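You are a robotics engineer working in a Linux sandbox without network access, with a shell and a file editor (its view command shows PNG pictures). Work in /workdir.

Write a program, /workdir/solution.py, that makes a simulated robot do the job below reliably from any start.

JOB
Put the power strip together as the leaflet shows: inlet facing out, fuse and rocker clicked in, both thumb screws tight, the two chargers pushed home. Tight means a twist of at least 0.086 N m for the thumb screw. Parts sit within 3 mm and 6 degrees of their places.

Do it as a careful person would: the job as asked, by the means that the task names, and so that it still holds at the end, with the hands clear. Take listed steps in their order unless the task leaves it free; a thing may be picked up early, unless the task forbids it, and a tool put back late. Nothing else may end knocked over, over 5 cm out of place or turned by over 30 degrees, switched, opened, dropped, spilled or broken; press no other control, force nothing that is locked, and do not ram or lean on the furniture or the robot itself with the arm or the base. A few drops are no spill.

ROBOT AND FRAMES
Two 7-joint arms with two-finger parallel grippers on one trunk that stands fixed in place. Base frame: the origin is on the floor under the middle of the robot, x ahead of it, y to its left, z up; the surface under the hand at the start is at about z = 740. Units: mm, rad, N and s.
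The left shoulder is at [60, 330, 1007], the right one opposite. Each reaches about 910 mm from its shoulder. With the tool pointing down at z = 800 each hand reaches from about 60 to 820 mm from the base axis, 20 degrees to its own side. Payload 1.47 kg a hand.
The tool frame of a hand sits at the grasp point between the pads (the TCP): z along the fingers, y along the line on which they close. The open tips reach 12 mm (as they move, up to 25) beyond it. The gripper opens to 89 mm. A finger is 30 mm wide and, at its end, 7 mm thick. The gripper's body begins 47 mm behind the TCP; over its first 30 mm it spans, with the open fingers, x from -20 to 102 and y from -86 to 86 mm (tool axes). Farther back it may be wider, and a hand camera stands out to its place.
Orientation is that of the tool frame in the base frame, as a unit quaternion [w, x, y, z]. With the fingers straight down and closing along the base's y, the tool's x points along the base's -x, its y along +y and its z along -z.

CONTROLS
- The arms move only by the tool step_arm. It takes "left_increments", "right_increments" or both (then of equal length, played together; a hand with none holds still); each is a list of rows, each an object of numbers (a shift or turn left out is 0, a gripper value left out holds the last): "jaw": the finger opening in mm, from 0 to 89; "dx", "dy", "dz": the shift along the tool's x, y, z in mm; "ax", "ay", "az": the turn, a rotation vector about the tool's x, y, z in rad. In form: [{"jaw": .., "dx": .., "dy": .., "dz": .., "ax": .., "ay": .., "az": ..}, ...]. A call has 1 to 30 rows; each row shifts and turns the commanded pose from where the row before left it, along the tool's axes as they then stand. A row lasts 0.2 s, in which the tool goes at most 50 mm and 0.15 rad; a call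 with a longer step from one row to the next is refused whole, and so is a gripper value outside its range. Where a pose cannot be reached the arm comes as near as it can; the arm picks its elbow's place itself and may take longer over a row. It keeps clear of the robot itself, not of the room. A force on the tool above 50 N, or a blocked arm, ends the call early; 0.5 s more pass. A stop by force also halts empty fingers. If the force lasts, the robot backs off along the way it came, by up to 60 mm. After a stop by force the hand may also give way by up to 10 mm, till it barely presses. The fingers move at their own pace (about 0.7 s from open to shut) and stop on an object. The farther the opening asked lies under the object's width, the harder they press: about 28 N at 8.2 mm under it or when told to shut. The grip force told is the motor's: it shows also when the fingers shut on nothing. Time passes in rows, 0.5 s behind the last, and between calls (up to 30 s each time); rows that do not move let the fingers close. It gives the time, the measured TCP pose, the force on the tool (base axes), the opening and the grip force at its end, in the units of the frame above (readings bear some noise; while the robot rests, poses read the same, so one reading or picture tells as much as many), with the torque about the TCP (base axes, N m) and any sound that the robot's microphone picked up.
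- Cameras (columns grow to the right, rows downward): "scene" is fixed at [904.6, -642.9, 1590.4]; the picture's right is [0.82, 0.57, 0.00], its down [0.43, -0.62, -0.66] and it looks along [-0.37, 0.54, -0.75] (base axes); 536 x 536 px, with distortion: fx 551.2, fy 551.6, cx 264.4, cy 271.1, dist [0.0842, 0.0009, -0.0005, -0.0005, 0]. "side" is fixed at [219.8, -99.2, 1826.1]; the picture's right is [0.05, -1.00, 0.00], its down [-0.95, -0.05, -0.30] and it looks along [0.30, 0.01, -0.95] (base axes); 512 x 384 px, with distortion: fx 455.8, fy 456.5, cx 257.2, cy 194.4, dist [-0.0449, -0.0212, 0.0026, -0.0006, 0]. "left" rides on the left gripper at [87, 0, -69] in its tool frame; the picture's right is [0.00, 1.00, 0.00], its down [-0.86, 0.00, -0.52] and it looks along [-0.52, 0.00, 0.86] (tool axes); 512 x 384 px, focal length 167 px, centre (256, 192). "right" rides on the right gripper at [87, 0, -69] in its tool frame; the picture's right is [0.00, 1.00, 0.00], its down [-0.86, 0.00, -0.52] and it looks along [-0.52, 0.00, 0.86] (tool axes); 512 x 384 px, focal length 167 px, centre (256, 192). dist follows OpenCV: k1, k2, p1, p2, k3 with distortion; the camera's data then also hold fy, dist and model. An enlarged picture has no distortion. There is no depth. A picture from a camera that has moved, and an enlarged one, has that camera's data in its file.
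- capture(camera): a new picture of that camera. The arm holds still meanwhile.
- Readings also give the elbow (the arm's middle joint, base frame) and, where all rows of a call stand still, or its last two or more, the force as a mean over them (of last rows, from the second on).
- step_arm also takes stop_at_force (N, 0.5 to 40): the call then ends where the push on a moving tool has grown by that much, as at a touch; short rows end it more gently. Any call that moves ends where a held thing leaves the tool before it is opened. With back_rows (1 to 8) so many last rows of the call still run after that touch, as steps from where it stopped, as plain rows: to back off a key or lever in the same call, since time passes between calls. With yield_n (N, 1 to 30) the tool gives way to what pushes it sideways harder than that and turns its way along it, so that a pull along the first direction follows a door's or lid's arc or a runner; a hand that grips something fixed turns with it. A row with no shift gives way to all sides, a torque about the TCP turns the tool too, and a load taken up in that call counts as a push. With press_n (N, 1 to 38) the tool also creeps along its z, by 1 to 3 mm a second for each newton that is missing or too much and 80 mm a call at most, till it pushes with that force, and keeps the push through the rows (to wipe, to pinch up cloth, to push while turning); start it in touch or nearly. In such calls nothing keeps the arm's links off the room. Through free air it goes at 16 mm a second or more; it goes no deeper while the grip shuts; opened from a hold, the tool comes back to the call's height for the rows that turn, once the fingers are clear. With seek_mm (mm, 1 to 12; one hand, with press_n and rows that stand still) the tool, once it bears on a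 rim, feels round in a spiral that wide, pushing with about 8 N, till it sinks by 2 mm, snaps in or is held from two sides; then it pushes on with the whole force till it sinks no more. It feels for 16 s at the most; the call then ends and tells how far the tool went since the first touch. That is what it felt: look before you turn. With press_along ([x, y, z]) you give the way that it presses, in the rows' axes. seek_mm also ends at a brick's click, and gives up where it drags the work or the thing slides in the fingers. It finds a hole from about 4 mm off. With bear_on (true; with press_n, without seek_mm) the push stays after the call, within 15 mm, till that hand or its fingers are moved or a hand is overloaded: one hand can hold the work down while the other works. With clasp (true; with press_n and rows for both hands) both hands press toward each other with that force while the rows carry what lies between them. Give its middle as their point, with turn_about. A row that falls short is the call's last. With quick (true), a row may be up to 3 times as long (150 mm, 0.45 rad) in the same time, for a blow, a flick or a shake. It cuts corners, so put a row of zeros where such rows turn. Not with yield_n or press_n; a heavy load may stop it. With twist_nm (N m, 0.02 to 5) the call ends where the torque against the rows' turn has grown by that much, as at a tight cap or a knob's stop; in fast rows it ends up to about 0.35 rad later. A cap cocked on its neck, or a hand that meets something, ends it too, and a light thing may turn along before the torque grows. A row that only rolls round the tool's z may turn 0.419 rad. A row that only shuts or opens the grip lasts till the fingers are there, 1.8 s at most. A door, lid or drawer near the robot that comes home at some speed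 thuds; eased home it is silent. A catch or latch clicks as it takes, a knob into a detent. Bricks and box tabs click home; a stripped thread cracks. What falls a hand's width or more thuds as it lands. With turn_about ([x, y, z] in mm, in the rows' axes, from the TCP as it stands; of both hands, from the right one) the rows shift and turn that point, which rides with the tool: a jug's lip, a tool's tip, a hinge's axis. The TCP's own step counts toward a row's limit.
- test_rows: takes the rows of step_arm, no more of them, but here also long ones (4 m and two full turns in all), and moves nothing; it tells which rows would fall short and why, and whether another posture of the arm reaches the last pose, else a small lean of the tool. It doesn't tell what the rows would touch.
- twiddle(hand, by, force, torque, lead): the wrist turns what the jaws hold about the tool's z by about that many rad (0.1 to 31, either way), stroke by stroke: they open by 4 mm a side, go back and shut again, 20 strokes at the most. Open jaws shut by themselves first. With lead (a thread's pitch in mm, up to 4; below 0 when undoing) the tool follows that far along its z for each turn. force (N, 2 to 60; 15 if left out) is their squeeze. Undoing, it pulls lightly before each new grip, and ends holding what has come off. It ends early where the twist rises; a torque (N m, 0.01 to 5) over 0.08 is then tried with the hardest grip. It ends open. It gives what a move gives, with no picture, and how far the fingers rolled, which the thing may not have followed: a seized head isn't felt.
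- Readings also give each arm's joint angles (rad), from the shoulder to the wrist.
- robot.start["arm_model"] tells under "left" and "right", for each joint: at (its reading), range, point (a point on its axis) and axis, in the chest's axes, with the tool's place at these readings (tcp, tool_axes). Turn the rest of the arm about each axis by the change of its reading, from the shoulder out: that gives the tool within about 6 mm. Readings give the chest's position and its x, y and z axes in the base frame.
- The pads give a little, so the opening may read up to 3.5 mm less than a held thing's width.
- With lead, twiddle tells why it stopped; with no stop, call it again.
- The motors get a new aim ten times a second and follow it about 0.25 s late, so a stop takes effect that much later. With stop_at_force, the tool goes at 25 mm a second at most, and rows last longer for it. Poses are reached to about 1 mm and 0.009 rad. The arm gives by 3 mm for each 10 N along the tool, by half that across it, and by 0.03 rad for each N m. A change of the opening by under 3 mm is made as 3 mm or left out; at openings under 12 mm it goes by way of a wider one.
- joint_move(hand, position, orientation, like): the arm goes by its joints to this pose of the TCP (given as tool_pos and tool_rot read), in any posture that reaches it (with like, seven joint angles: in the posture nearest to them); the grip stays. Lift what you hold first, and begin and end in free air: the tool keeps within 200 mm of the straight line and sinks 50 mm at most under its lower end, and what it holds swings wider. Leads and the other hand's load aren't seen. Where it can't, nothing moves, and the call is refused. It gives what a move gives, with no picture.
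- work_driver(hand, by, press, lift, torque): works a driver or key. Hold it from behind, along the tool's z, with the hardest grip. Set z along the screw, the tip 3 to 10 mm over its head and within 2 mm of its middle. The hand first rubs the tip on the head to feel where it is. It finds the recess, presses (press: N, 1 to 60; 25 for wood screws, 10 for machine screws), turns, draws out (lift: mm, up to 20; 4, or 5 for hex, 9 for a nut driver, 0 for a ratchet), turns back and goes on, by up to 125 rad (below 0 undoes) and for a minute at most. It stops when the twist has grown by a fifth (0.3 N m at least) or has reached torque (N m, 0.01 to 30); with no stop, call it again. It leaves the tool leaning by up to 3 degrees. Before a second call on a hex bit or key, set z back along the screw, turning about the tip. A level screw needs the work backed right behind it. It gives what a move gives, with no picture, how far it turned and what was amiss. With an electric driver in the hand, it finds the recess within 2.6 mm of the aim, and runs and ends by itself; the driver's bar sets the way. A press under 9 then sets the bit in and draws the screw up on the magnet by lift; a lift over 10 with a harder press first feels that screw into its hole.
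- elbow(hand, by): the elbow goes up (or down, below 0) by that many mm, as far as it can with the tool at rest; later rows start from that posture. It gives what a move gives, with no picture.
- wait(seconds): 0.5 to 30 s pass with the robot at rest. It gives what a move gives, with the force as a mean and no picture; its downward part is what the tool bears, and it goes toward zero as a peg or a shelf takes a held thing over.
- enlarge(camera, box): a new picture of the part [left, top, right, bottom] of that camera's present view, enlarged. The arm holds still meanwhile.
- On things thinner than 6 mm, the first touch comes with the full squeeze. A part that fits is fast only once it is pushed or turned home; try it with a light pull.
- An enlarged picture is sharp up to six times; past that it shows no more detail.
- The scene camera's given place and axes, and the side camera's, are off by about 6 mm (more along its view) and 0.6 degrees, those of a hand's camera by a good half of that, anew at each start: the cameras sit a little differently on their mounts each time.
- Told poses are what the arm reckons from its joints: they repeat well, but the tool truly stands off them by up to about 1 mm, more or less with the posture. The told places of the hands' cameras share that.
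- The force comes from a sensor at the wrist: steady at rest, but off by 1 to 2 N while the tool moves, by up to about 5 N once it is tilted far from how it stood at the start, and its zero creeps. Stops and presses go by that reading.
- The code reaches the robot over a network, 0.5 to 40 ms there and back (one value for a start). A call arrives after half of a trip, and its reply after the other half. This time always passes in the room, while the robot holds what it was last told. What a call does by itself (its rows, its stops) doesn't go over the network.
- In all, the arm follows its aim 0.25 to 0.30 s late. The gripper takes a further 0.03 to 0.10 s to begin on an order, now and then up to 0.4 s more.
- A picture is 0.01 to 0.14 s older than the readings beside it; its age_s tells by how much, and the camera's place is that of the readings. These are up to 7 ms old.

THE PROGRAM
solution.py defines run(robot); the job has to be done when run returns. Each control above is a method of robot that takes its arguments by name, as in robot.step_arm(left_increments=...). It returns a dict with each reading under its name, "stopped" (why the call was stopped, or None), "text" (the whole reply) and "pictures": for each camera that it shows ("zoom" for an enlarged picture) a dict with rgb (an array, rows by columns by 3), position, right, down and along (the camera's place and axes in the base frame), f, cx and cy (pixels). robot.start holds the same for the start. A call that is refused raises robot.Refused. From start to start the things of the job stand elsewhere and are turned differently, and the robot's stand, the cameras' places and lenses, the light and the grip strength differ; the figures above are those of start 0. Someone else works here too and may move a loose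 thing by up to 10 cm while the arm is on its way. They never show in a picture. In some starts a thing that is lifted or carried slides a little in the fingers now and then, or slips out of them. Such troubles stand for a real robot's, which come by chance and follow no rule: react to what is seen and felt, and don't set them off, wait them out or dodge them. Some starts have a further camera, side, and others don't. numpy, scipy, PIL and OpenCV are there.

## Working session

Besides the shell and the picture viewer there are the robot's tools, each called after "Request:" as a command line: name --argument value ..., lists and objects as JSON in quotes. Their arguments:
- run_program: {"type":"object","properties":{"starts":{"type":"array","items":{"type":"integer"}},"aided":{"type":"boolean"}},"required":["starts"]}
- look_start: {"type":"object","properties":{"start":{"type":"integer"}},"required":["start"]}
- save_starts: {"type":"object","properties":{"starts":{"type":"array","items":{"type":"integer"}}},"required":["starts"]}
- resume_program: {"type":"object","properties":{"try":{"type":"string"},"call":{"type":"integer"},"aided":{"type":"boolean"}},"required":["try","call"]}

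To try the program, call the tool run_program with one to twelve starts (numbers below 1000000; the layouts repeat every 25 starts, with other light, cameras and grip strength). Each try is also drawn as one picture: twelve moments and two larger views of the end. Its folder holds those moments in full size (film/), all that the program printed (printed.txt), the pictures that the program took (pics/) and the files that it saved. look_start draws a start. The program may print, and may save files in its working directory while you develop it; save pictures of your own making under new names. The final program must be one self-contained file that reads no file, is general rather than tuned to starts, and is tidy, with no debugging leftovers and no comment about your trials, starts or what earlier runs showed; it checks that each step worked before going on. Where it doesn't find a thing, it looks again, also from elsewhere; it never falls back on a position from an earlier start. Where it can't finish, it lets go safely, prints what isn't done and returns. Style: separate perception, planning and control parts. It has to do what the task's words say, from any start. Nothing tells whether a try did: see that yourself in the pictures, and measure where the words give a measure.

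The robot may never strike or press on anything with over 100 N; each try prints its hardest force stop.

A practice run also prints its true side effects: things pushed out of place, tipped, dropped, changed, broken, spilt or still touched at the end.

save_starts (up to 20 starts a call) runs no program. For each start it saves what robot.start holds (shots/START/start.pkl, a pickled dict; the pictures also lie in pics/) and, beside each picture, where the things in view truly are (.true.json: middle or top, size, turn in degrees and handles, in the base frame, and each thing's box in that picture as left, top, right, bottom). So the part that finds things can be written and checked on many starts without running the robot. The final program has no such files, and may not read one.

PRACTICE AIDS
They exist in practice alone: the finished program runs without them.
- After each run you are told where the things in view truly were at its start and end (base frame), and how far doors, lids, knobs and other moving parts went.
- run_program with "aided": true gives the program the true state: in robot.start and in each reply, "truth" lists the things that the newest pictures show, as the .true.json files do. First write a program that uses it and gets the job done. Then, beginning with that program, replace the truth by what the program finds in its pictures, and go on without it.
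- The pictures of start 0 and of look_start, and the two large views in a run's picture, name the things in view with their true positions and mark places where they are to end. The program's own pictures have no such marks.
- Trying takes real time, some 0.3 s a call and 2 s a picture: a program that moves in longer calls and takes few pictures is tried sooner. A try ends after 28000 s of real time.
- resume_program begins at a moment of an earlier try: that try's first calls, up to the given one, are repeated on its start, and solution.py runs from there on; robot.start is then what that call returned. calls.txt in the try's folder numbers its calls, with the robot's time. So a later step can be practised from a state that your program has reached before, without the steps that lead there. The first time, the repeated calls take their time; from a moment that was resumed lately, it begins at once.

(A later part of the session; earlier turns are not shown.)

```bash
cd /workdir && cat src/80_work.py
```

```text
class Body:
    """Gets about and looks about, with one hand at a time while the other waits aside."""

    def __init__(self, robot):
        self.scene = Scene()
        self.arms = {hand: Arm(robot, hand) for hand in HANDS}
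        self.arm = self.arms["right"]
        self.held = None
        self.intent = None          # the pose of the tool that is being worked toward

    def room(self):
        return Room(self.scene, [self.held and self.held.thing])

    def load(self):
        """Points of the hand and of what it holds, in the tool's axes."""
        hand = hand_outline(self.arm.opening, self.arm.opening)
        if not self.held:
            return hand
        points = self.held.thing.kind.shape.points
        return np.vstack([hand, carry(self.held.pose, points[some_of(len(points), 200)])])

    def travel(self, tool, like=None):
        """Goes to a pose in free air: by a low way or, where the robot won't take that, by a higher one."""
        room = self.room()
        for extra in (0, 0, 50, 110):
            joints = room.posture(self.arm.hand, shifted(tool, extra * Z), like)[0]
            way = joints is not None and room.way(self.arm.hand, self.arm.joints, joints, self.load())
            if way:
                with suppress(Refusal):
                    for station in way:
                        self.arm.swing(station)
                    if extra:
                        self.arm.move(tool)
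                    return
            self.withdraw(40)
        raise Trouble("no free way was found for the arm")

    def hover_over(self, tool, like):
        self.intent = tool
        self.travel(shifted(tool, max(self.room().rise_needed(tool, self.load()), 30 if self.held else 50) * Z), like)

    def withdraw(self, least=0):
        """Goes straight up, slowly at first, till the hand and its load are clear, or as far as the arm reaches."""
        start, rise = self.arm.aim, min(max(self.room().rise_needed(self.arm.pose, self.load()), least), 150)
        heights = np.r_[np.arange(WARY, min(rise, 16), WARY), np.arange(30, rise, 15), rise]
        poses = [shifted(start, height * Z) for height in heights]
        self.arm.follow([pose for pose in poses if pose is poses[0] or len(postures(self.arm.hand, pose)[0])])

    def leave(self):
        self.withdraw(45)
        self.arm.set_jaw(WIDEST)

    def park(self):
        side = np.sign(SHOULDERS[self.arm.hand][1])
        self.travel(frame(turn(side * 20 * DEG * Z) @ FINGERS_DOWN, (290, side * 470, 1020)))

    def use(self, hand):
        if hand != self.arm.hand:
            self.park()
            self.arm = self.arms[hand]

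    def prepare(self):
        """Learns the colours, the table and the cameras' places on the hands."""
        for arm in self.arms.values():
            arm.camera.learn_colours(arm.camera.picture((256, 192), 1))
            self.scene.learn_table(arm.camera.picture((256, 192), 1))
            for opening in (WIDEST, 60, 36, 16):
                arm.set_jaw(opening)
                arm.camera.study_fingers()
            arm.set_jaw(WIDEST)
        self.use("left")

    def look_at(self, point, distance, yaw=0):
        """Brings a camera over a point, the busy hand's if that can do it. Tells whether it got there."""
        for hand in sorted(HANDS, key=lambda hand: length(point - SHOULDERS[hand]) + 60 * (hand != self.arm.hand)):
            tool = viewpoint(self.room(), hand, point, distance, yaw)
            if tool is not None:
                with suppress(Trouble):
                    self.use(hand)
                    self.travel(tool)
                    return True
        return False

    def outlooks(self, aheads, asides):
        """Points spread over the table, from its left to its right."""
        origin = np.array([self.scene.table_low[0], (self.scene.table_low[1] + self.scene.table_high[1]) / 2, TABLE])
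        return [origin + (ahead, aside, 0) for k, aside in enumerate(asides) for ahead in aheads[::(-1) ** k]]

    def survey(self):
        for point in self.outlooks((130, 340), (350, 0, -350)):
            if self.look_at(point, 370):
                self.scene.scan(self.arm.camera)

    def find(self, kind):
        """Looks for a missing thing: where it was lost, then all over the table, then closer and from other sides."""
        near = self.scene.last_places.get(kind, self.arm.pose[:3, 3]) * (X + Y) + TABLE * Z
        far, close = (sorted(self.outlooks(*grid), key=lambda point: length(point - near))
                      for grid in (((130, 340), (350, 0, -350)), ((90, 240, 390), (480, 240, 0, -240, -480))))
        views = [(near, 330, 0), (near, 260, 90), (near, 260, -90), *((point, 370, 0) for point in far),
                 *((point, 260, 70 * (-1) ** k) for k, point in enumerate(close))]
        for point, distance, yaw in views:
            if kind in self.scene.missing() and self.look_at(point, distance, yaw * DEG):
                self.scene.scan(self.arm.camera)
        if kind in self.scene.missing():
            raise Trouble(f"the {kind.name} wasn't found")


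class Handler(Body):
    """Picks parts up, puts them down and sets them into their seats."""

    def locate(self, seat, margin=60):
        return locate_seat(self.scene, self.arm.camera, seat, self.held, margin)

    def check_held(self, *other_poses):
        if not measure_held(self.arm.camera, self.held, *other_poses):
            raise Trouble(f"the {self.held.thing.kind.name} isn't made out between the fingers")

    def approach(self, things, goal):
        """Plans a carry and comes to hover over its thing, till what is seen from there bears the plan out."""
        for _ in range(4):
            thing, transfer = plan_fetch(self.scene, things, goal)
            if not transfer:
                self.scene.forget(min(things, key=lambda thing: thing.score))
                raise Trouble(f"no grip on the {things[0].kind.name} was found")
            grip, twin = transfer.grip, inverse(thing.pose) @ transfer.source.part
            tool = transfer.source.part @ grip.tool
            gap = Room(self.scene, [thing]).gap(tool, grip.width, grip.opening())
            self.use(transfer.hand)
            self.hover_over(tool, transfer.source.joints)
            if not self.look_again(thing):
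                self.look_at(thing.position, 240, heading(tool[:3, 0]) + 90 * DEG)
                self.look_again(thing)
                self.use(transfer.hand)
                self.hover_over(tool, transfer.source.joints)
            transfer.source.part = thing.pose @ twin
            change, tool = offset(transfer.source.part @ grip.tool, tool), transfer.source.part @ grip.tool
            if (length(change[3:]) < 8 * DEG
                    and Room(self.scene, [thing]).gap(tool, grip.width, grip.opening()) > min(0.7 * gap, 2)):
                return thing, transfer
        raise Trouble("what is seen doesn't bear any plan out")

    def look_again(self, thing):
        """Measures a thing and its neighbours anew. Tells whether the thing is in view."""
        for other in self.scene.things:
            if other.loose and other is not thing and other.distance_to(thing.position) < 60:
                self.scene.follow(self.arm.camera, other, forget=False)
        seen = self.scene.follow(self.arm.camera, thing)
        if thing not in self.scene.things:
            self.intent = None
            raise Trouble(f"the {thing.kind.name} isn't where it was")
        return seen

    def pick(self, thing, transfer):
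        arm, grip, room = self.arm, transfer.grip, Room(self.scene, [thing])
        tool = transfer.source.part @ grip.tool
        askew = length(offset(transfer.source.part, nearest_twin(thing.kind, thing.pose, transfer.source.part))[3:])
        opening = next((grip.opening(play) for play in (14 + 30 * askew, 11, 8)
                        if room.gap(tool, grip.width, grip.opening(play)) > 2.5), grip.opening())
        tips = carry(tool, hand_outline(grip.width, opening))
        height = (tips[:, 2] - self.scene.ground(tips)).min()
        arm.set_jaw(opening)
        arm.move(frame(tool[:3, :3], (*tool[:2, 3], arm.aim[2, 3])))
        arm.move_warily(shifted(tool, max(3 - height, 0) * Z))
        if height < 3:
            touched = arm.feel(shifted(tool, -(height + 4) * Z), GENTLE / 2, 3)
            rise = max(height - 0.8, 0) + fingertip(grip.width) - fingertip(opening)
            arm.move(shifted(arm.aim, rise * Z) if touched else tool)
        arm.set_jaw(0)
        if not within(arm.opening - grip.width, max(-4.5, -0.6 * grip.width), 3 + 30 * askew):
            width = arm.opening
            arm.set_jaw(opening)
            raise Trouble(f"the fingers shut to {width:.1f} mm, not on the {thing.kind.name}")
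        as_it_lay = inverse(tool) @ nearest_twin(thing.kind, thing.pose, transfer.source.part)
        self.held, arm.gripped_width = Held(thing, inverse(grip.tool)), min(arm.opening, grip.width)
        self.withdraw(30)
        self.check_held(*(poses_between(self.held.pose, as_it_lay, WARY) if askew > 0.01 else ()))

    def carry_over(self, transfer, goal):
        """Brings the held part over where it is to go, and chooses that anew whenever it has slid in the fingers."""
        reached = None
        for _ in range(4):
            transfer = revise_transfer(self.scene, self.held, transfer, goal)
            if not transfer:
                break
            if transfer is reached:
                return transfer
            self.hover_over(transfer.target.part @ inverse(self.held.pose), transfer.target.joints)
            self.check_held()
            reached = transfer
        raise Trouble(f"the {self.held.thing.kind.name} can't be set down as it sits in the fingers")

    def let_go(self, play):
        thing, thing.pose, self.held = self.held.thing, self.arm.pose @ self.held.pose, None
        self.arm.set_jaw(max(self.arm.opening + play, 12))
        self.leave()

    def height_over(self, part):
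        return (self.arm.pose @ self.held.pose - part)[2, 3]

    def lower(self, part):
        """Lowers the held part till it bears on something, or is a little under a pose."""
        self.arm.feel(shifted(self.arm.aim, -(self.height_over(part) + 3.5) * Z))

    def put_down(self, part):
        thing = self.held.thing
        self.arm.move_warily(shifted(part, 7 * Z) @ inverse(self.held.pose))
        self.lower(part)
        self.let_go(10)
        thing.pose = resting(thing.kind, nearest_rest(thing.kind, part[:3, :3]), thing.position, TABLE)

    def insert(self, seat, twin):
        """Sets the held part into its seat, feeling for that if it lands on the rim."""
        for _ in range(3):
            for _ in range(2):
                part = shifted(self.locate(seat), seat.standoff * Z) @ twin
                entry = max(5 - self.room().headroom(carry(part, seat.kind.shape.points)), 7)
                self.arm.move_warily(shifted(part, entry * Z) @ inverse(self.held.pose))
                before = self.held.pose
                self.check_held()
                if length(carry(self.held.pose - before, seat.kind.shape.corners)).max() < 1:
                    break
            self.lower(part)
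            if self.height_over(part) > RIM:
                self.arm.seek()
            if self.height_over(part) < RIM:
                return self.let_go(LEAST_PLAY)
            self.withdraw(15)
            self.check_held()
        raise Trouble(f"the {seat.kind.name} doesn't go into its seat")

    def bring(self, things, seat=None):
        """Takes one of the things to a seat, by way of the table as often as need be, or else out of the way."""
        for _ in range(6):
            goal = seat and shifted(expected_pose(self.scene, seat), seat.standoff * Z)
            thing, transfer = self.approach(things, goal)
            self.pick(thing, transfer)
            transfer = self.carry_over(transfer, goal)
            if transfer.final:
                self.insert(seat, inverse(goal) @ transfer.target.part)
                return thing
            self.put_down(transfer.target.part)
            if thing in things and not seat:
                return thing
            things = [thing] if thing in things else things
        raise Trouble(f"the {things[0].kind.name} doesn't come to lie as planned")

    def free_hand(self):
        """After trouble: goes clear, and lays what the fingers may still hold on a bare piece of the table."""
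        arm, held = self.arm, self.held
        arm.gripped_width, arm.aim = 0.0, arm.aim
        if held:
            held.thing.pose = arm.pose @ held.pose
            self.scene.forget(held.thing)
            with suppress(Trouble):
                self.withdraw(30)
                if arm.opening > 1.5:
                    self.lay_aside()
            self.held = None
        with suppress(Trouble):
            if held and arm.opening > 1.5:
                arm.set_jaw(arm.opening + 12)
            self.leave()

    def lay_aside(self):
        """Feels its way down to the table, on the nearest bare spot that the hand can get to as it is turned."""
        arm, room, load = self.arm, self.room(), self.load()
        part = carry(arm.aim @ self.held.pose, self.held.thing.kind.shape.corners)
        for spot in bare_spots(room, part)[:12]:
            tool = shifted(arm.aim, np.r_[spot - part.mean(0)[:2], TABLE - carry(arm.aim, load)[:, 2].min()])
            if room.posture(arm.hand, tool)[0] is not None:
                self.hover_over(shifted(tool, 20 * Z), arm.joints)
                break
        arm.feel(shifted(arm.aim, (TABLE - arm.aim[2, 3]) * Z), 2 * GENTLE)
        self.scene.last_places[self.held.thing.kind] = arm.pose[:3, 3]
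```

```bash
cd /workdir && cat src/90_job.py src/25_seats.py src/45_gauge.py
```

```text
PUSHES = (8, 14, 19, 24, 29, 34, 38, 38)
SCREW_PITCH, SCREW_TORQUE = 0.7, 0.12
FUSE_PLAY = 0.3
MOST_TROUBLES = 10


class Assembler(Handler):
    """Fills the seats in their order, and checks each before it goes on."""

    def inspect(self, thing, seat, good):
        """Measures how a part lies in its seat, from other sides too before it is taken not to be good."""
        misfit = inspect_seat(self.scene, self.arm.camera, thing, seat)
        for yaw in (0, 90 * DEG):
            if not (misfit and good(misfit)) and self.look_at(thing.position, 230, yaw):
                misfit = inspect_seat(self.scene, self.arm.camera, thing, seat)
        if misfit and good(misfit):
            return misfit
        if not (misfit and misfit.entered(seat)):
            self.scene.forget(thing)
        raise Trouble(f"the {seat.kind.name} doesn't sit as it should")

    def reach_over(self, thing, seat, height, opening, most_lean, **options):
        """Hovers over a seat. Gives the tool's pose, in the seat's axes, that has the fingertips so high over it."""
        home = expected_pose(self.scene, seat)
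        plan = plan_touch(Room(self.scene, [thing]), self.arm.hand, shifted(home, height * Z), opening, most_lean,
                          **options)
        if not plan:
            raise Trouble(f"no hand reaches the {seat.kind.name} from above")
        hand, tool, joints = plan
        self.use(hand)
        self.hover_over(tool, joints)
        return inverse(home) @ tool

    def centre(self, thing, seat):
        """The fuse has little play between its end stops: pinches its ends till it lies midway between them."""
        error, bias = self.inspect(thing, seat, lambda misfit: misfit.entered(seat)).across, 0.0
        for _ in range(4):
            if abs(error) < FUSE_PLAY and not (thing.pressings and not bias):
                break
            on_seat, arm = self.reach_over(thing, seat, 2.8, 32, 0, yaws=2), self.arm
            arm.set_jaw(39)
            arm.feel(self.locate(seat, 18) @ on_seat, 2 * GENTLE)
            for dither in (0.3, 0, 0.5, 0.2, 0.7, 0.1, 0.6, 0.4):
                home = self.locate(seat, 18)
                across = np.cross(Z, home[:3, 0])
                tool = shifted(home @ on_seat, bias * across)
                missing = (tool - arm.camera.last_tool)[:3, 3] @ across
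                if abs(missing) < 0.6 * FUSE_PLAY:
                    break
                arm.move(shifted(tool, 0.5 * missing * across + dither * Z))
            arm.set_jaw(30)
            arm.set_jaw(38)
            self.leave()
            error = self.inspect(thing, seat, lambda misfit: misfit.entered(seat)).across
            bias -= 0.6 * error

    def press_home(self, thing, seat):
        """Pushes on a part with shut fingers, harder and harder, till it clicks."""
        top = (seat.kind.shape.points @ seat.pose[2, :3]).max()
        on_seat, arm = self.reach_over(thing, seat, top, 0, 30 * DEG), self.arm
        tool = self.locate(seat) @ on_seat
        arm.set_jaw(0)
        arm.move_warily(shifted(tool, (seat.standoff + 7) * Z))
        arm.feel(shifted(tool, -5 * Z))
        for force in PUSHES:
            if not arm.heard_click:
                arm.press(force)
        thing.pressings += 1
        self.leave()

    def tighten(self, thing, seat):
        """Turns a screw down by its head till it is tight. One that binds before it is down is backed off first."""
        on_seat, arm, tight = self.reach_over(thing, seat, 3, 18, 0), self.arm, False
        for _ in range(8):
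            misfit = inspect_seat(self.scene, arm.camera, thing, seat)
            if tight and not (misfit and misfit.high > 2):
                return self.leave()
            if tight:
                arm.twiddle(-7, -SCREW_PITCH, 2 * SCREW_TORQUE)
            elif misfit and misfit.entered(seat):
                arm.set_jaw(min(arm.opening, 34))
                arm.move_warily(shifted(expected_pose(self.scene, seat) @ on_seat, max(misfit.high, 0) * Z))
            else:
                break
            tight = arm.twiddle(16, SCREW_PITCH, SCREW_TORQUE)
        raise Trouble("the thumb screw doesn't come tight")

    def clicked(self):
        return any(arm.heard_click for arm in self.arms.values())

    def supply(self, seat):
        """Gives the part that has entered a seat, after bringing one there if none has."""
        if seat.kind in self.scene.missing() and (seat.kind in self.scene.last_places or not self.scene.spare(seat.kind)):
            self.find(seat.kind)
        things, home = self.scene.spare(seat.kind), expected_pose(self.scene, seat)
        for thing in things:
            misfit = misfit_of(thing, home)
            if misfit.home() or (seat.finish and misfit.entered(seat) and thing.pressings < 3):
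                return thing
        strays = [thing for thing in self.scene.things if thing.loose and self.scene.on_strip(thing)]
        for stray in strays:
            if stray not in things:
                self.bring([stray])
        for arm in self.arms.values():
            arm.heard_click = False
        thing = self.bring([thing for thing in things if thing in strays] or things, seat)
        thing.pressings = 0
        return thing

    def fill(self, seat):
        thing = self.supply(seat)
        if seat.finish:
            self.inspect(thing, seat, lambda misfit: misfit.entered(seat))
        if seat.finish == "screw":
            self.tighten(thing, seat)
        elif seat.finish and not self.clicked():
            if seat.finish == "clip":
                self.centre(thing, seat)
            self.press_home(thing, seat)
            if not self.clicked() and thing.pressings < 3:
                raise Trouble(f"the {seat.kind.name} didn't click")
        self.inspect(thing, seat, Misfit.home)
        thing.seat = seat

    def open_seats(self):
        return [seat for seat in SEATS if all(thing.seat is not seat for thing in self.scene.things)]

    def assemble(self):
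        self.prepare()
        self.survey()
        self.find(BASE)
        troubles = dict.fromkeys(SEATS, 0)
        while seats := self.open_seats():
            try:
                self.intent = None
                self.fill(seats[0])
            except Trouble as trouble:
                print(f"{seats[0].kind.name}: {trouble}")
                if self.intent is not None:
                    self.scene.setbacks.append(self.intent)
                self.free_hand()
                troubles[seats[0]] += 1
                if troubles[seats[0]] == MOST_TROUBLES:
                    raise


def run(robot):
    assembler = Assembler(robot)
    try:
        assembler.assemble()
    except Trouble as trouble:
        print(f"Giving up: {trouble}")
    finally:
        assembler.free_hand()
        with suppress(Trouble):
            assembler.park()
        left = ", ".join(seat.kind.name for seat in assembler.open_seats())
        print(f"Not done: {left}" if left else "The power strip is assembled.")
@dataclass(eq=False)
class Seat:
    """Where a part belongs on the base, how far over that it is let go, and what then brings it home."""
    kind: Kind
    pose: np.ndarray
    standoff: float = 0.0
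    finish: str = ""


COVER_SEAT = Seat(COVER, frame(None, (0, 0, 28.5)))
SEATS = (Seat(BAR, frame(None, (39, 0, FLOOR + 9.5))),
         *(Seat(RAIL, frame(None, (39, y, FLOOR + 10))) for y in (9.5, -9.5)),
         Seat(FUSE, frame(turn(90 * DEG * X), (-104, 0, 18.5)), 4.5, "clip"),
         Seat(SWITCH, frame(None, (-76, 0, FLOOR + 19))),
         Seat(INLET, frame(None, (-144.5, 0, FLOOR + 12.5))),
         *(Seat(CUP, frame(None, (x, 0, FLOOR + 18))) for x in SOCKETS),
         COVER_SEAT,
         Seat(ROCKER, frame(None, (-76, 0, 46)), 2, "press"),
         *(Seat(SCREW, frame(None, (x, 0, 45)), 8.5, "screw") for x in POSTS),
         Seat(GREEN_CHARGER, frame(None, (SOCKETS[0], 0, 44.5)), 12, "press"),
         Seat(YELLOW_CHARGER, frame(None, (SOCKETS[2], 0, 44.5)), 12, "press"))
@dataclass
class Misfit:
    """How far a part is off its seat: along the strip, across it, upward at its higher end, and by what angle."""
    along: float
    across: float
    high: float
    angle: float

    def entered(self, seat):
        return np.hypot(self.along, self.across) < 2.8 and self.high < seat.standoff + 2.8 and self.angle < 12 * DEG

    def home(self):
        return np.hypot(self.along, self.across) < 2.6 and self.high < 2.3 and self.angle < 5 * DEG


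def nearest_twin(kind, pose, like):
    return max(pose @ kind.twins, key=lambda twin: (twin[:3, :3] * like[:3, :3]).sum())


def misfit_of(thing, home):
    twin = nearest_twin(thing.kind, home, thing.pose)
    shift, angles = np.split(offset(thing.pose, twin), 2)
    along, across, high = shift @ turn(heading(home[:3, 0]) * Z)
    return Misfit(along, across, high + abs(thing.pose[2, 0] - twin[2, 0]) * thing.kind.shape.high[0],
                  length(np.cross(angles, home[:3, 2]) if thing.kind.symmetry == ROUND else angles))


def expected_pose(scene, seat):
    return scene.of_kind(BASE)[0].pose @ seat.pose


def locate_seat(scene, camera, seat, held=None, margin=60):
    """Measures where a seat is, by the base around it or, once that is on, by the cover, which hides its own seat."""
    base = scene.of_kind(BASE)[0]
    if seat is COVER_SEAT:
        return base.pose @ seat.pose
    guide = next((thing for thing in scene.things if thing.seat is COVER_SEAT), base)
    on_base = np.eye(4) if guide is base else COVER_SEAT.pose
    picture = scene.close_up(camera, carry(base.pose @ seat.pose, seat.kind.shape.corners), margin,
                             [guide, held and held.thing])
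    if held:
        picture.obstacles.append((held.thing.kind.shape, picture.tool @ held.pose, 1.0))
    level = resting(BASE, turn(heading(base.pose[:3, 0]) * Z), base.position, TABLE) @ on_base
    estimate = best_fit(picture, guide.kind.shape, [level], 3, covariance_of((1.5, 1.5, 0.4), (0.1, 0.1, 0.25)))
    if estimate.edges > 0.4:
        base.pose = estimate.pose @ inverse(on_base)
        for thing in scene.things:
            thing.pose = base.pose @ thing.seat.pose if thing.seated else thing.pose
    return base.pose @ seat.pose


def fit_in_seat(picture, seat, home, last_pose):
    """Fits a part as home in its seat, as standing straight but higher, and as lying anyhow there."""
    shape, raised = seat.kind.shape, [shifted(home, up * Z) for up in np.arange(0, seat.standoff + 8, 2)]
    return plainest(0.06, best_fit(picture, shape, [home], 1, covariance_of((0.7, 0.7, 0.1), (0.1, 0.1, 2))),
                    best_fit(picture, shape, raised, 0.3, covariance_of((0.3, 0.3, 1), (0.1, 0.1, 2))),
                    best_fit(picture, shape, [*raised, last_pose], 1.5, covariance_of(0.7, 2.5), keep=4))


def inspect_seat(scene, camera, thing, seat):
    """Measures how a part lies in its seat. Gives None if it isn't made out there."""
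    if not camera.faces(thing.position):
        return None
    home = locate_seat(scene, camera, seat, margin=18 if seat.finish == "clip" else 60)
    picture = scene.close_up(camera, carry(home, seat.kind.shape.corners), 14, [thing])
    estimate = fit_in_seat(picture, seat, nearest_twin(seat.kind, home, thing.pose), thing.pose)
    if not estimate.plausible or estimate.seen < 0.25:
        return None
    thing.pose, thing.score = estimate.pose, estimate.score
    return misfit_of(thing, home)


def measure_held(camera, held, *other_poses):
    """Measures how a part sits between the fingers: as thought, or slid and turned. Tells whether it is seen there."""
    shape = held.thing.kind.shape
    picture = camera.picture_of(carry(camera.arm.pose @ held.pose, shape.corners), 8)
    axes, tips = picture.tool[:3, :3], carry(picture.tool, 18 * Z)
    both = np.kron(np.eye(2), axes)
    poses = [swung(picture.tool @ pose, angle * DEG * axes[:, 1], tips)
             for pose in (held.pose, *other_poses) for angle in (0, 2, -2, 5, -5, 10, -10, 16, -16, 24, -24)]
    firm, slid = (both @ covariance_of(*doubts) @ both.T
                  for doubts in (((0.6, 0.5, 0.2), (0.5, 0.15, 0.7)), ((1, 0.5, 1), (1, 2, 0.7))))
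    estimate = plainest(0.06, best_fit(picture, shape, poses[:1], 1.5, firm, axes.T[:2]),
                        best_fit(picture, shape, poses, 8, slid, axes.T[::2]))
    if estimate.score > 0.25:
        held.pose = inverse(picture.tool) @ estimate.pose
    return estimate.score > 0.25
```

```bash
cd /workdir && cat src/40_scene.py src/50_reach.py
```

```text
FIXTURES = (BASE, RACK, CRADLE, LEAFLET)
COUNTS = {BASE: 1, RACK: 1, COVER: 1, CUP: 4, GREEN_CHARGER: 1, YELLOW_CHARGER: 1, SWITCH: 1, RAIL: 2, BAR: 1, INLET: 1,
          ROCKER: 1, CRADLE: 1, SCREW: 2, FUSE: 1}
DULL = ("white", "grey", "black")
LIKELY, CERTAIN = 0.36, 0.68
LYING_FLAT = covariance_of((5, 5, 0.4), (0.1, 0.1, 6))
LEANING = covariance_of((4, 4, 0.4), 3)
LYING_ANYHOW = covariance_of(4, 5)


@dataclass(eq=False)
class Thing:
    kind: Kind
    pose: np.ndarray
    score: float = 1.0
    seat: Seat = None
    pressings: int = 0

    @property
    def seated(self):
        return self.seat is not None

    @property
    def position(self):
        return self.pose[:3, 3]

    @property
    def points(self):
        return carry(self.pose, self.kind.shape.points)

    @property
    def loose(self):
        return not self.seated and self.kind not in FIXTURES

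    def encloses(self, point):
        return within(carry(inverse(self.pose), point), self.kind.shape.low - 1, self.kind.shape.high + 1).all()

    def distance_to(self, point):
        return self.kind.shape.gap_to(carry(inverse(self.pose), point)[None], 999)


@dataclass
class Held:
    """A thing between the fingers, and its pose in the tool's axes."""
    thing: Thing
    pose: np.ndarray


def resting(kind, rotation, place, level):
    """The pose in which a thing so turned lies on a level."""
    return frame(rotation, (*place[:2], level - (kind.shape.points @ rotation[2]).min()))


def nearest_rest(kind, rotation):
    ups = np.array([rotation @ twin[:3, :3] @ up for up in kind.rests for twin in kind.twins])
    return turn(aligning(ups[ups[:, 2].argmax()], Z)) @ rotation


def footprints(kind, up, points):
    """The rotations and places in which a thing, with this side up, covers most of the points on the table."""
    cell, laid = max(2.0, kind.shape.radius / 40), turn(aligning(up, Z))
    coloured = np.vstack([corners_of(s) for s in kind.shape.solids if s.colour == kind.colour]) @ laid.T
    middle, size = (coloured.max(0) + coloured.min(0)) / 2, np.ptp(coloured, axis=0)
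    half_turn = kind.reversible or (kind.symmetry > 1 and abs(up[2]) == 1)
    found = []
    for yaw in spread(0, np.pi if half_turn else 2 * np.pi, min(5 / kind.shape.radius, 0.26)):
        local = points[:, :2] @ turn(yaw * Z)[:2, :2] / cell
        origin = local.min(0) - 2
        cells = np.int32(np.rint(local - origin))
        counts = np.zeros(cells.max(0) + 3, np.float32)
        np.add.at(counts, tuple(cells.T), 1)
        counts = cv2.boxFilter(counts, -1, np.int32(size[1::-1] / cell / 2 + 0.5) * 2 + 1, normalize=False,
                               borderType=cv2.BORDER_CONSTANT)
        best = np.argwhere(counts > 0.97 * counts.max())
        best = best[length(best - best.mean(0)).argmin()]
        found.append((counts.max(), turn(yaw * Z) @ laid, turn(yaw * Z) @ (np.r_[(best + origin) * cell, 0] - middle)))
    most = max(count for count, _, _ in found)
    return [(rotation, place) for count, rotation, place in sorted(found, key=lambda f: -f[0]) if count > 0.72 * most]


class Scene:
    """What is known of the table and the things on it."""

    def __init__(self):
        self.things = []
        self.table_low, self.table_high = np.full(2, np.inf), np.full(2, -np.inf)
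        self.white_borders = np.empty((0, 3))
        self.last_places = {}       # where a thing of each kind was last lost from sight
        self.setbacks = []          # poses of the tool at which something went wrong

    def of_kind(self, kind):
        return [thing for thing in self.things if thing.kind is kind]

    def spare(self, kind):
        return [thing for thing in self.of_kind(kind) if thing.loose]

    def on_strip(self, thing):
        local = carry(inverse(self.of_kind(BASE)[0].pose), thing.points)
        return (np.abs(local) < COVER.shape.high - 2)[:, :2].all(1).any()

    def missing(self):
        return [kind for kind, count in COUNTS.items() if len(self.of_kind(kind)) < count]

    def ground(self, points):
        """The height of the table, or of what is fixed on it, under each point. Rims don't count."""
        heights = np.full(len(points), float(TABLE))
        for thing in self.things:
            if not thing.loose and thing.kind is not LEAFLET:
                shape, local = thing.kind.shape, carry(inverse(thing.pose), points)
                over = (np.abs(local[:, None, :2] - shape.middles[:, :2]) < shape.halves[:, :2] - 3).all(2)
                tops = thing.position[2] + shape.middles[:, 2] + shape.halves[:, 2]
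                heights = np.maximum(heights, (over * tops).max(1))
        return heights

    def close_up(self, camera, points, margin, without=()):
        """A picture of the points, told what else may stand before them."""
        picture = camera.picture_of(points, margin)
        middle = np.mean(points, 0)
        picture.obstacles += [(thing.kind.shape, thing.pose, -1.0) for thing in self.things
                              if thing not in without and thing.kind is not LEAFLET and thing.distance_to(middle) < 99]
        return picture

    def learn_table(self, picture):
        """Widens the table's known bounds by the largest patch of its colour."""
        mask = cv2.morphologyEx(np.uint8(picture.mask("table")), cv2.MORPH_OPEN, np.ones((7, 7)))
        contours = cv2.findContours(mask, cv2.RETR_EXTERNAL, cv2.CHAIN_APPROX_NONE)[0]
        if contours:
            border = picture.on_level(max(contours, key=cv2.contourArea)[:, 0], TABLE)[:, :2]
            low, high = np.percentile(border, (2, 98), axis=0)
            self.table_low, self.table_high = np.minimum(self.table_low, low), np.maximum(self.table_high, high)

    def unexplained(self, picture, kind):
        """The pixels of a kind's colour that neither the hand nor a known thing accounts for."""
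        hand, hand_pose, _ = picture.obstacles[0]
        fingers = [solid for solid in hand.solids if solid.high[1] > -40]
        mask = picture.mask(kind.colour) & ~picture.silhouette(fingers, hand_pose, 1)
        for thing in self.things:
            doubtful = thing.kind is kind and thing.score <= CERTAIN and not thing.seated
            if not doubtful and (thing.kind is not LEAFLET or self.of_kind(COVER)):
                solids = [s for s in thing.kind.shape.solids
                          if s.colour == kind.colour or thing.kind is LEAFLET or (thing.loose and kind.colour in DULL)]
                mask &= ~picture.silhouette(solids, thing.pose, 2)
        return cv2.morphologyEx(np.uint8(mask), cv2.MORPH_OPEN, np.ones((3, 3)))

    def likeliest_blob(self, picture, kind, tried):
        """The pixels of the patch on the table that comes nearest to such a thing in size."""
        mask = self.unexplained(picture, kind) * ~tried
        labels = cv2.connectedComponents(cv2.dilate(mask, np.ones((5, 5))))[1]
        pixels, labels, blobs = np.c_[columns, rows], labels[rows, columns], []
        usual = min((kind.shape.faces[2] == kind.colour).sum() * kind.shape.spacing ** 2,
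                    np.prod(np.sort(kind.shape.high - kind.shape.low)[1:]))
        for label in np.flatnonzero(np.bincount(labels) > 20):
            blob = pixels[labels == label]
            middle = picture.on_level(blob.mean(0), TABLE + 10)
            size = len(blob) / picture.scale_at(middle) ** 2 / usual
            if within(size, 0.15, 7) and within(middle[:2], self.table_low - 15, self.table_high + 15).all():
                blobs.append((abs(np.log(size)), blob))
        return min(blobs, key=lambda item: item[0], default=(0, None))[1]

    def refit(self, picture, kind, pose, radius):
        """Fits a thing near a pose, on whatever lies under it: flat, unless the picture shows that it isn't."""
        def grounded(place, rotation):
            slope, result = (picture.eye - place) / (picture.eye[2] - place[2]), frame(rotation, place)
            for stage in range(1 if kind in FIXTURES else 3):
                points = carry(result, kind.shape.points)
                result = shifted(result, ((self.ground(points) if stage else TABLE) - points[:, 2]).max() * slope)
            return result

        free = best_fit(picture, kind.shape, [pose, grounded(pose[:3, 3], pose[:3, :3])], radius, LYING_ANYHOW)
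        place, rotation = free.pose[:3, 3], free.pose[:3, :3]
        flat, leaning = (fit(picture, kind.shape, start, Estimate(start, covariance)) for start, covariance in (
            (grounded(place, nearest_rest(kind, rotation)), LYING_FLAT), (grounded(place, rotation), LEANING)))
        return flat if kind in FIXTURES else plainest(0.02 + 1 / kind.shape.radius, flat, leaning, free)

    def identify(self, camera, picture, kind, blob):
        """Looks closely at a patch and fits the thing to it, in each way that it may lie."""
        best, close = None, None
        level = TABLE if kind in FIXTURES else self.ground(picture.on_level([blob.mean(0)], TABLE + 10))[0]
        doubtful = [thing for thing in self.of_kind(kind) if thing.score <= CERTAIN]
        for up in kind.rests:
            heights = kind.shape.faces[0] @ up
            points = picture.on_level(blob[some_of(len(blob), 1500)], level + np.median(heights) - heights.min())
            poses = [resting(kind, rotation, place, level) for rotation, place in footprints(kind, up, points)]
            close = close or self.close_up(camera, carry(poses[0], kind.shape.corners), 14, doubtful)
            estimate = best_fit(close, kind.shape, poses, 8 + kind.shape.radius / 12, LYING_ANYHOW, keep=4)
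            best = estimate if best is None or estimate.score > best.score + 0.04 else best
            if best.score > CERTAIN + 0.1:
                break
        return self.refit(close, kind, best.pose, 3) if best.score > 0.6 * LIKELY else best

    def add(self, kind, estimate):
        """Keeps the likeliest of a kind, and of things in one place."""
        new = Thing(kind, estimate.pose, estimate.score * estimate.seen ** 0.3)
        rivals = [thing for thing in self.things if not thing.seated and thing.loose == new.loose
                  and (thing.encloses(new.position) or new.encloses(thing.position))]
        if len(set(self.of_kind(kind)) - set(rivals)) == COUNTS[kind]:
            rivals.append(min(self.of_kind(kind), key=lambda thing: thing.score + thing.seated))
        if all(rival.score < new.score and not rival.seated for rival in rivals):
            self.things = [thing for thing in self.things if thing not in rivals] + [new]

    def follow(self, camera, thing, forget=True):
        """Measures a thing anew if it is in view, and forgets it if it has gone. Tells whether it was seen."""
        if not camera.faces(thing.position):
            return False
        picture = self.close_up(camera, carry(thing.pose, thing.kind.shape.corners), 12, [thing])
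        if picture.outline(thing.kind.shape, thing.pose, 200)[3] < 0.5:
            return False
        estimate = self.refit(picture, thing.kind, thing.pose, 9)
        if estimate.score > max(LIKELY - 0.06, 0.55 * thing.score):
            thing.pose, thing.score = estimate.pose, estimate.score
            return True
        if forget:
            self.forget(thing)
        return False

    def forget(self, thing):
        self.things.remove(thing)
        self.last_places[thing.kind] = thing.position

    def scan(self, camera):
        """Looks over the camera's view for what is missing or in doubt, and measures anew what lies loose there."""
        picture, known = camera.panorama(), [thing for thing in self.things if thing.loose]
        self.learn_table(picture)
        for kind, count in COUNTS.items():
            for thing in self.of_kind(kind):
                if thing in known and length(thing.position[:2] - picture.eye[:2]) < 220:
                    self.follow(camera, thing)
            tried = np.zeros(picture.rgb.shape[:2], bool)
            for _ in range(count + 3):
                sure = sum(thing.score > CERTAIN or thing.seated for thing in self.of_kind(kind))
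                blob = self.likeliest_blob(picture, kind, tried) if sure < count else None
                if blob is None:
                    break
                estimate = self.identify(camera, picture, kind, blob)
                covered = picture.silhouette(kind.shape.solids, estimate.pose, 2.5)
                tried |= covered
                if estimate.score < 0.6 * LIKELY or covered[blob[:, 1], blob[:, 0]].mean() < 0.15:
                    tried[blob[:, 1], blob[:, 0]] = True
                if estimate.score > LIKELY and estimate.seen > 0.45:
                    self.add(kind, estimate)
        self.find_leaflet(picture)

    def find_leaflet(self, picture):
        """Its foot is the longest straight border, facing the robot, between the table and a large white patch."""
        self.things = [thing for thing in self.things if thing.kind is not LEAFLET]
        white = cv2.morphologyEx(self.unexplained(picture, LEAFLET), cv2.MORPH_CLOSE, np.ones((9, 9)))
        white = cv2.morphologyEx(white, cv2.MORPH_OPEN, np.ones((25, 25)))
        rows, columns = np.nonzero(cv2.dilate(white, np.ones((9, 9))) * picture.mask("table"))
        self.white_borders = np.unique(np.vstack(
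            [self.white_borders, np.rint(picture.on_level(np.c_[columns, rows], TABLE) / 4) * 4]), axis=0)
        points = self.white_borders[within(self.white_borders[:, 0] - self.table_low[0], 250, 600)]
        for thing in self.of_kind(COVER):
            points = points[(np.abs(carry(inverse(thing.pose), points)) > COVER.shape.high + 12)[:, :2].any(1)]
        lines = [(yaw, points[np.abs(ahead - at) < 5]) for yaw in np.arange(-40, 41) * DEG
                 for ahead in [points @ turn(yaw * Z)[:, 0]] for at in np.unique(np.rint(ahead / 4) * 4)]
        yaw, foot = max(lines, key=lambda line: len(line[1]), default=(0, ()))
        if len(foot) > 40:
            middle = np.percentile(foot, (2, 98), axis=0).mean(0)
            self.things.append(Thing(LEAFLET, frame(turn(yaw * Z) @ turn(LEAFLET_LEAN * Y), middle)))


# ======================================================================================================================
# Planning
# ======================================================================================================================

SHOULDERS = {"left": np.array([60.0, 330, 1007]), "right": np.array([60.0, -330, 1007])}
JOINT_SIGNS = {"left": np.array([-1, 1, -1, 1, -1, 1, -1]), "right": np.ones(7)}
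JOINTS_LOW = np.array([-3.05, -2.02, -3.05, -0.05, -3.05, -1.66, -3.05])
JOINTS_HIGH = np.array([3.05, 2.06, 3.05, 3.16, 3.05, 3.1, 3.05])
UPPER_ARM, FOREARM, WRIST_TO_TCP = np.array([[52.5, 0, 293], [-77.5, 0, 342.5], [-76, 0, 246.8]])
STRAIGHT_ELBOW = 0.3998
FINGERS_DOWN = turn(np.pi * X)
UNDERSIDE = np.vstack([-Z, *(turn(a * Z) @ unit(X - dip * Z) for dip in (0, 1) for a in spread(0, 2 * np.pi, 0.8))])


def turns(axis, angles):
    """The rotation matrices for many angles about one axis."""
    skew, angles = np.cross(np.eye(3), axis), angles[:, None, None]
    return np.eye(3) + np.sin(angles) * skew + (1 - np.cos(angles)) * (skew @ skew)


def arm_at(hand, joints):
    """For each row of joint angles: the tool's pose, and points on the underside of the arm."""
    q = (joints * JOINT_SIGNS[hand]).T
    upper = turns(Z, q[0]) @ turns(Y, q[1]) @ turns(Z, q[2])
    fore = upper @ turns(Y, q[3])
    last = fore @ turns(Z, q[4]) @ turns(Y, q[5])
    elbow = SHOULDERS[hand] + upper @ UPPER_ARM
    wrist = elbow + fore @ FOREARM
    tools = np.tile(np.eye(4), (len(joints), 1, 1))
    tools[:, :3, :3], tools[:, :3, 3] = last @ turns(Z, q[6] + np.pi), wrist + last @ WRIST_TO_TCP
    balls = ((elbow, 90), (wrist - 170 * fore[..., 2], 65), (wrist, 80), (tools[:, :3, 3] - 240 * last[..., 2], 50))
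    return tools, np.hstack([centre[:, None] + radius * UNDERSIDE for centre, radius in balls])


def postures(hand, tool):
    """Joint angles that give the tool this pose, one set for each roll of the wrist, and how awkward each is."""
    roll, branch = np.tile(np.linspace(-2.85, 2.85, 229), 2), np.repeat([1, -1], 229)
    last = tool[:3, :3] @ turns(Z, -roll - np.pi)
    reach = tool[:3, 3] - last @ WRIST_TO_TCP - SHOULDERS[hand]
    upper_length, fore_length, out = length(UPPER_ARM), length(FOREARM), unit(reach)
    stretch = (dot(reach, reach) - upper_length ** 2 - fore_length ** 2) / (2 * upper_length * fore_length)
    bend = np.arccos(np.clip(stretch, -1, 1)) + STRAIGHT_ELBOW
    slant = np.arctan2(*(UPPER_ARM + turns(Y, bend) @ FOREARM).T[::2])
    across = last[..., 1] - dot(last[..., 1], out)[:, None] * out
    cosine = -dot(last[..., 1], out) / np.tan(bend - slant) / length(across)
    sine = branch * np.sqrt(np.maximum(1 - cosine ** 2, 0))
    inward = unit(cosine[:, None] * across + sine[:, None] * np.cross(out, across))
    upper = np.stack([inward, np.cross(out, inward), out], -1) @ turns(Y, -slant)
    wrist = (upper @ turns(Y, bend)).swapaxes(1, 2) @ last
    side = np.where(upper[:, 2, 0] < 0, 1, -1)
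    joints = JOINT_SIGNS[hand] * np.c_[
        np.arctan2(side * upper[:, 1, 2], side * upper[:, 0, 2]), side * np.arccos(np.clip(upper[:, 2, 2], -1, 1)),
        np.arctan2(side * upper[:, 2, 1], -side * upper[:, 2, 0]), bend, np.arctan2(-wrist[:, 0, 1], wrist[:, 1, 1]),
        np.arctan2(-wrist[:, 2, 0], wrist[:, 2, 2]), roll]
    level = unit(np.cross(Z, out))
    swivel = np.arctan2(dot(inward, level), -dot(inward, np.cross(out, level)))
    awkward = (0.5 * swivel ** 2 + 0.08 * joints[:, 4] ** 2 + 0.02 * roll ** 2 + 4 * np.maximum(stretch - 0.85, 0)
               + 1.5 * np.maximum(0.4 - np.abs(joints[:, 5]), 0) ** 2)
    possible = (within(stretch, -0.75, 0.985) & (np.abs(cosine) < 1) & (np.abs(swivel) < 1.3)
                & within(joints, JOINTS_LOW + 0.15, JOINTS_HIGH - 0.15).all(1))
    return joints[possible], awkward[possible]


class Room:
    """What the arm, the hand and a held part have to keep clear of."""
    CELL, CELLS, CORNER = 5, (300, 480), np.array([-200, -1200])

    def __init__(self, scene, without=()):
        self.scene, self._near = scene, {}
        self.points = np.vstack([np.empty((0, 3)), *(thing.points for thing in scene.things if thing not in without)])
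        self.places = self.CORNER + self.CELL * np.stack(np.indices(self.CELLS), -1)
        tops = np.full(self.CELLS, TABLE, np.float32)
        np.maximum.at(tops, self.cells(self.points), self.points[:, 2])
        bare = (tops == TABLE) & within(self.places, scene.table_low, scene.table_high).all(2)
        self.elbow_room = self.CELL * cv2.distanceTransform(np.uint8(bare), cv2.DIST_L2, 5)
        tops[~within(self.places[..., 1], min(scene.table_low[1], -600), max(scene.table_high[1], 600))] = 2000
        self.heights = cv2.dilate(tops, cv2.getStructuringElement(cv2.MORPH_ELLIPSE, (7, 7)))

    def cells(self, points):
        index = np.clip(np.int32(np.rint((points[..., :2] - self.CORNER) / self.CELL)), 0, np.array(self.CELLS) - 1)
        return index[..., 0], index[..., 1]

    def headroom(self, points):
        """The least height of the points (second last axis) over what is under or close beside them."""
        return (points[..., 2] - self.heights[self.cells(points)]).min(-1)

    def gap(self, tool, shut, opened, most=6):
        """The distance, if under most, between the hand and the nearest thing. The fingertips are tried first."""
        hand, to_hand = hand_shape(round(shut), round(opened)), inverse(tool @ FINGER_AXES)
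        tips = tuple(carry(tool, 20 * Z).round(-1))
        if tips not in self._near:
            self._near[tips] = self.points[length(self.points - tips) < 35][::3]
        return hand.gap_to(carry(to_hand, self._near[tips]), 1) and hand.gap_to(carry(to_hand, self.points), most)

    def misgivings(self, tools):
        """A cost for poses of the tool like those at which something has gone wrong."""
        return sum(2.5 * np.exp(-(((tools - failed) * (2.2, 2.2, 2.2, 0.03)) ** 2).sum((-1, -2)))
                   for failed in self.scene.setbacks)

    def posture(self, hand, tool, like=None):
        """The best joint angles for a pose, or the nearest to given ones, and their cost; none and inf if none do."""
        joints, costs = postures(hand, tool)
        costs = costs if like is None else 0.2 * costs + length(joints - like) ** 2
        for index in np.split(costs.argsort(), [1]) if len(joints) else ():
            clear = index[self.headroom(arm_at(hand, joints[index])[1]) > 15]
            if len(clear):
                return joints[clear[0]], costs[clear[0]]
        return None, np.inf

    def rise_needed(self, tool, load):
        """How far the tool has to go up before it and its load (points in its axes) can be moved about."""
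        return max(25 - self.headroom(carry(tool, load)), 0)

    def passable(self, hand, start, end, load):
        tools, undersides = arm_at(hand, np.linspace(start, end, 3 + int(30 * np.abs(end - start).max())))
        heights = self.headroom(np.array([carry(tool, load) for tool in tools]))
        return self.headroom(undersides)[1:].min() > 5 and heights.min() > min(12, heights[0] - 3, heights[-1] - 3)

    def way(self, hand, start, end, load):
        """Postures to pass through, up to the end: as low a way as is free, drawn in toward the robot if need be."""
        ends = list(zip(arm_at(hand, np.array([start, end]))[0], (start, end)))
        for inward, up in ((0, 0), (0, 40), (60, 30), (0, 90), (140, 70), (60, 160), (240, 130), (160, 260)):
            first, second = (self.posture(hand, shifted(tool, up * Z + np.clip(pull, -inward, inward)), joints)[0]
                             for tool, joints in ends
                             for pull in [np.clip(tool[:3, 3], (330, -300, 0), (330, 300, np.inf)) - tool[:3, 3]])
            for vias in ([first], [second], [first, second]) if up else ([],):
                stations = [start, *vias, end]
                if all(via is not None for via in vias) and all(
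                        self.passable(hand, a, b, load) for a, b in itertools.pairwise(stations)):
                    return stations[1:]
        return None


def viewpoint(room, hand, point, distance, yaw):
    """A pose of the tool that has its camera over a point, or as nearly over it as the arm reaches."""
    rotation = turn(yaw * Z) @ FINGERS_DOWN @ turn(10 * DEG * Y)
    upright = frame(rotation, point + distance * Z - rotation @ CAMERA_IN_TOOL[:3, 3])
    for lean in np.arange(0, 50, 7) * DEG:
        tool = swung(upright, lean * unit(np.cross(Z, SHOULDERS[hand] - point)), point)
        if not room.rise_needed(tool, hand_outline(0, WIDEST)) and room.posture(hand, tool)[1] < 1:
            return tool
    return None
```

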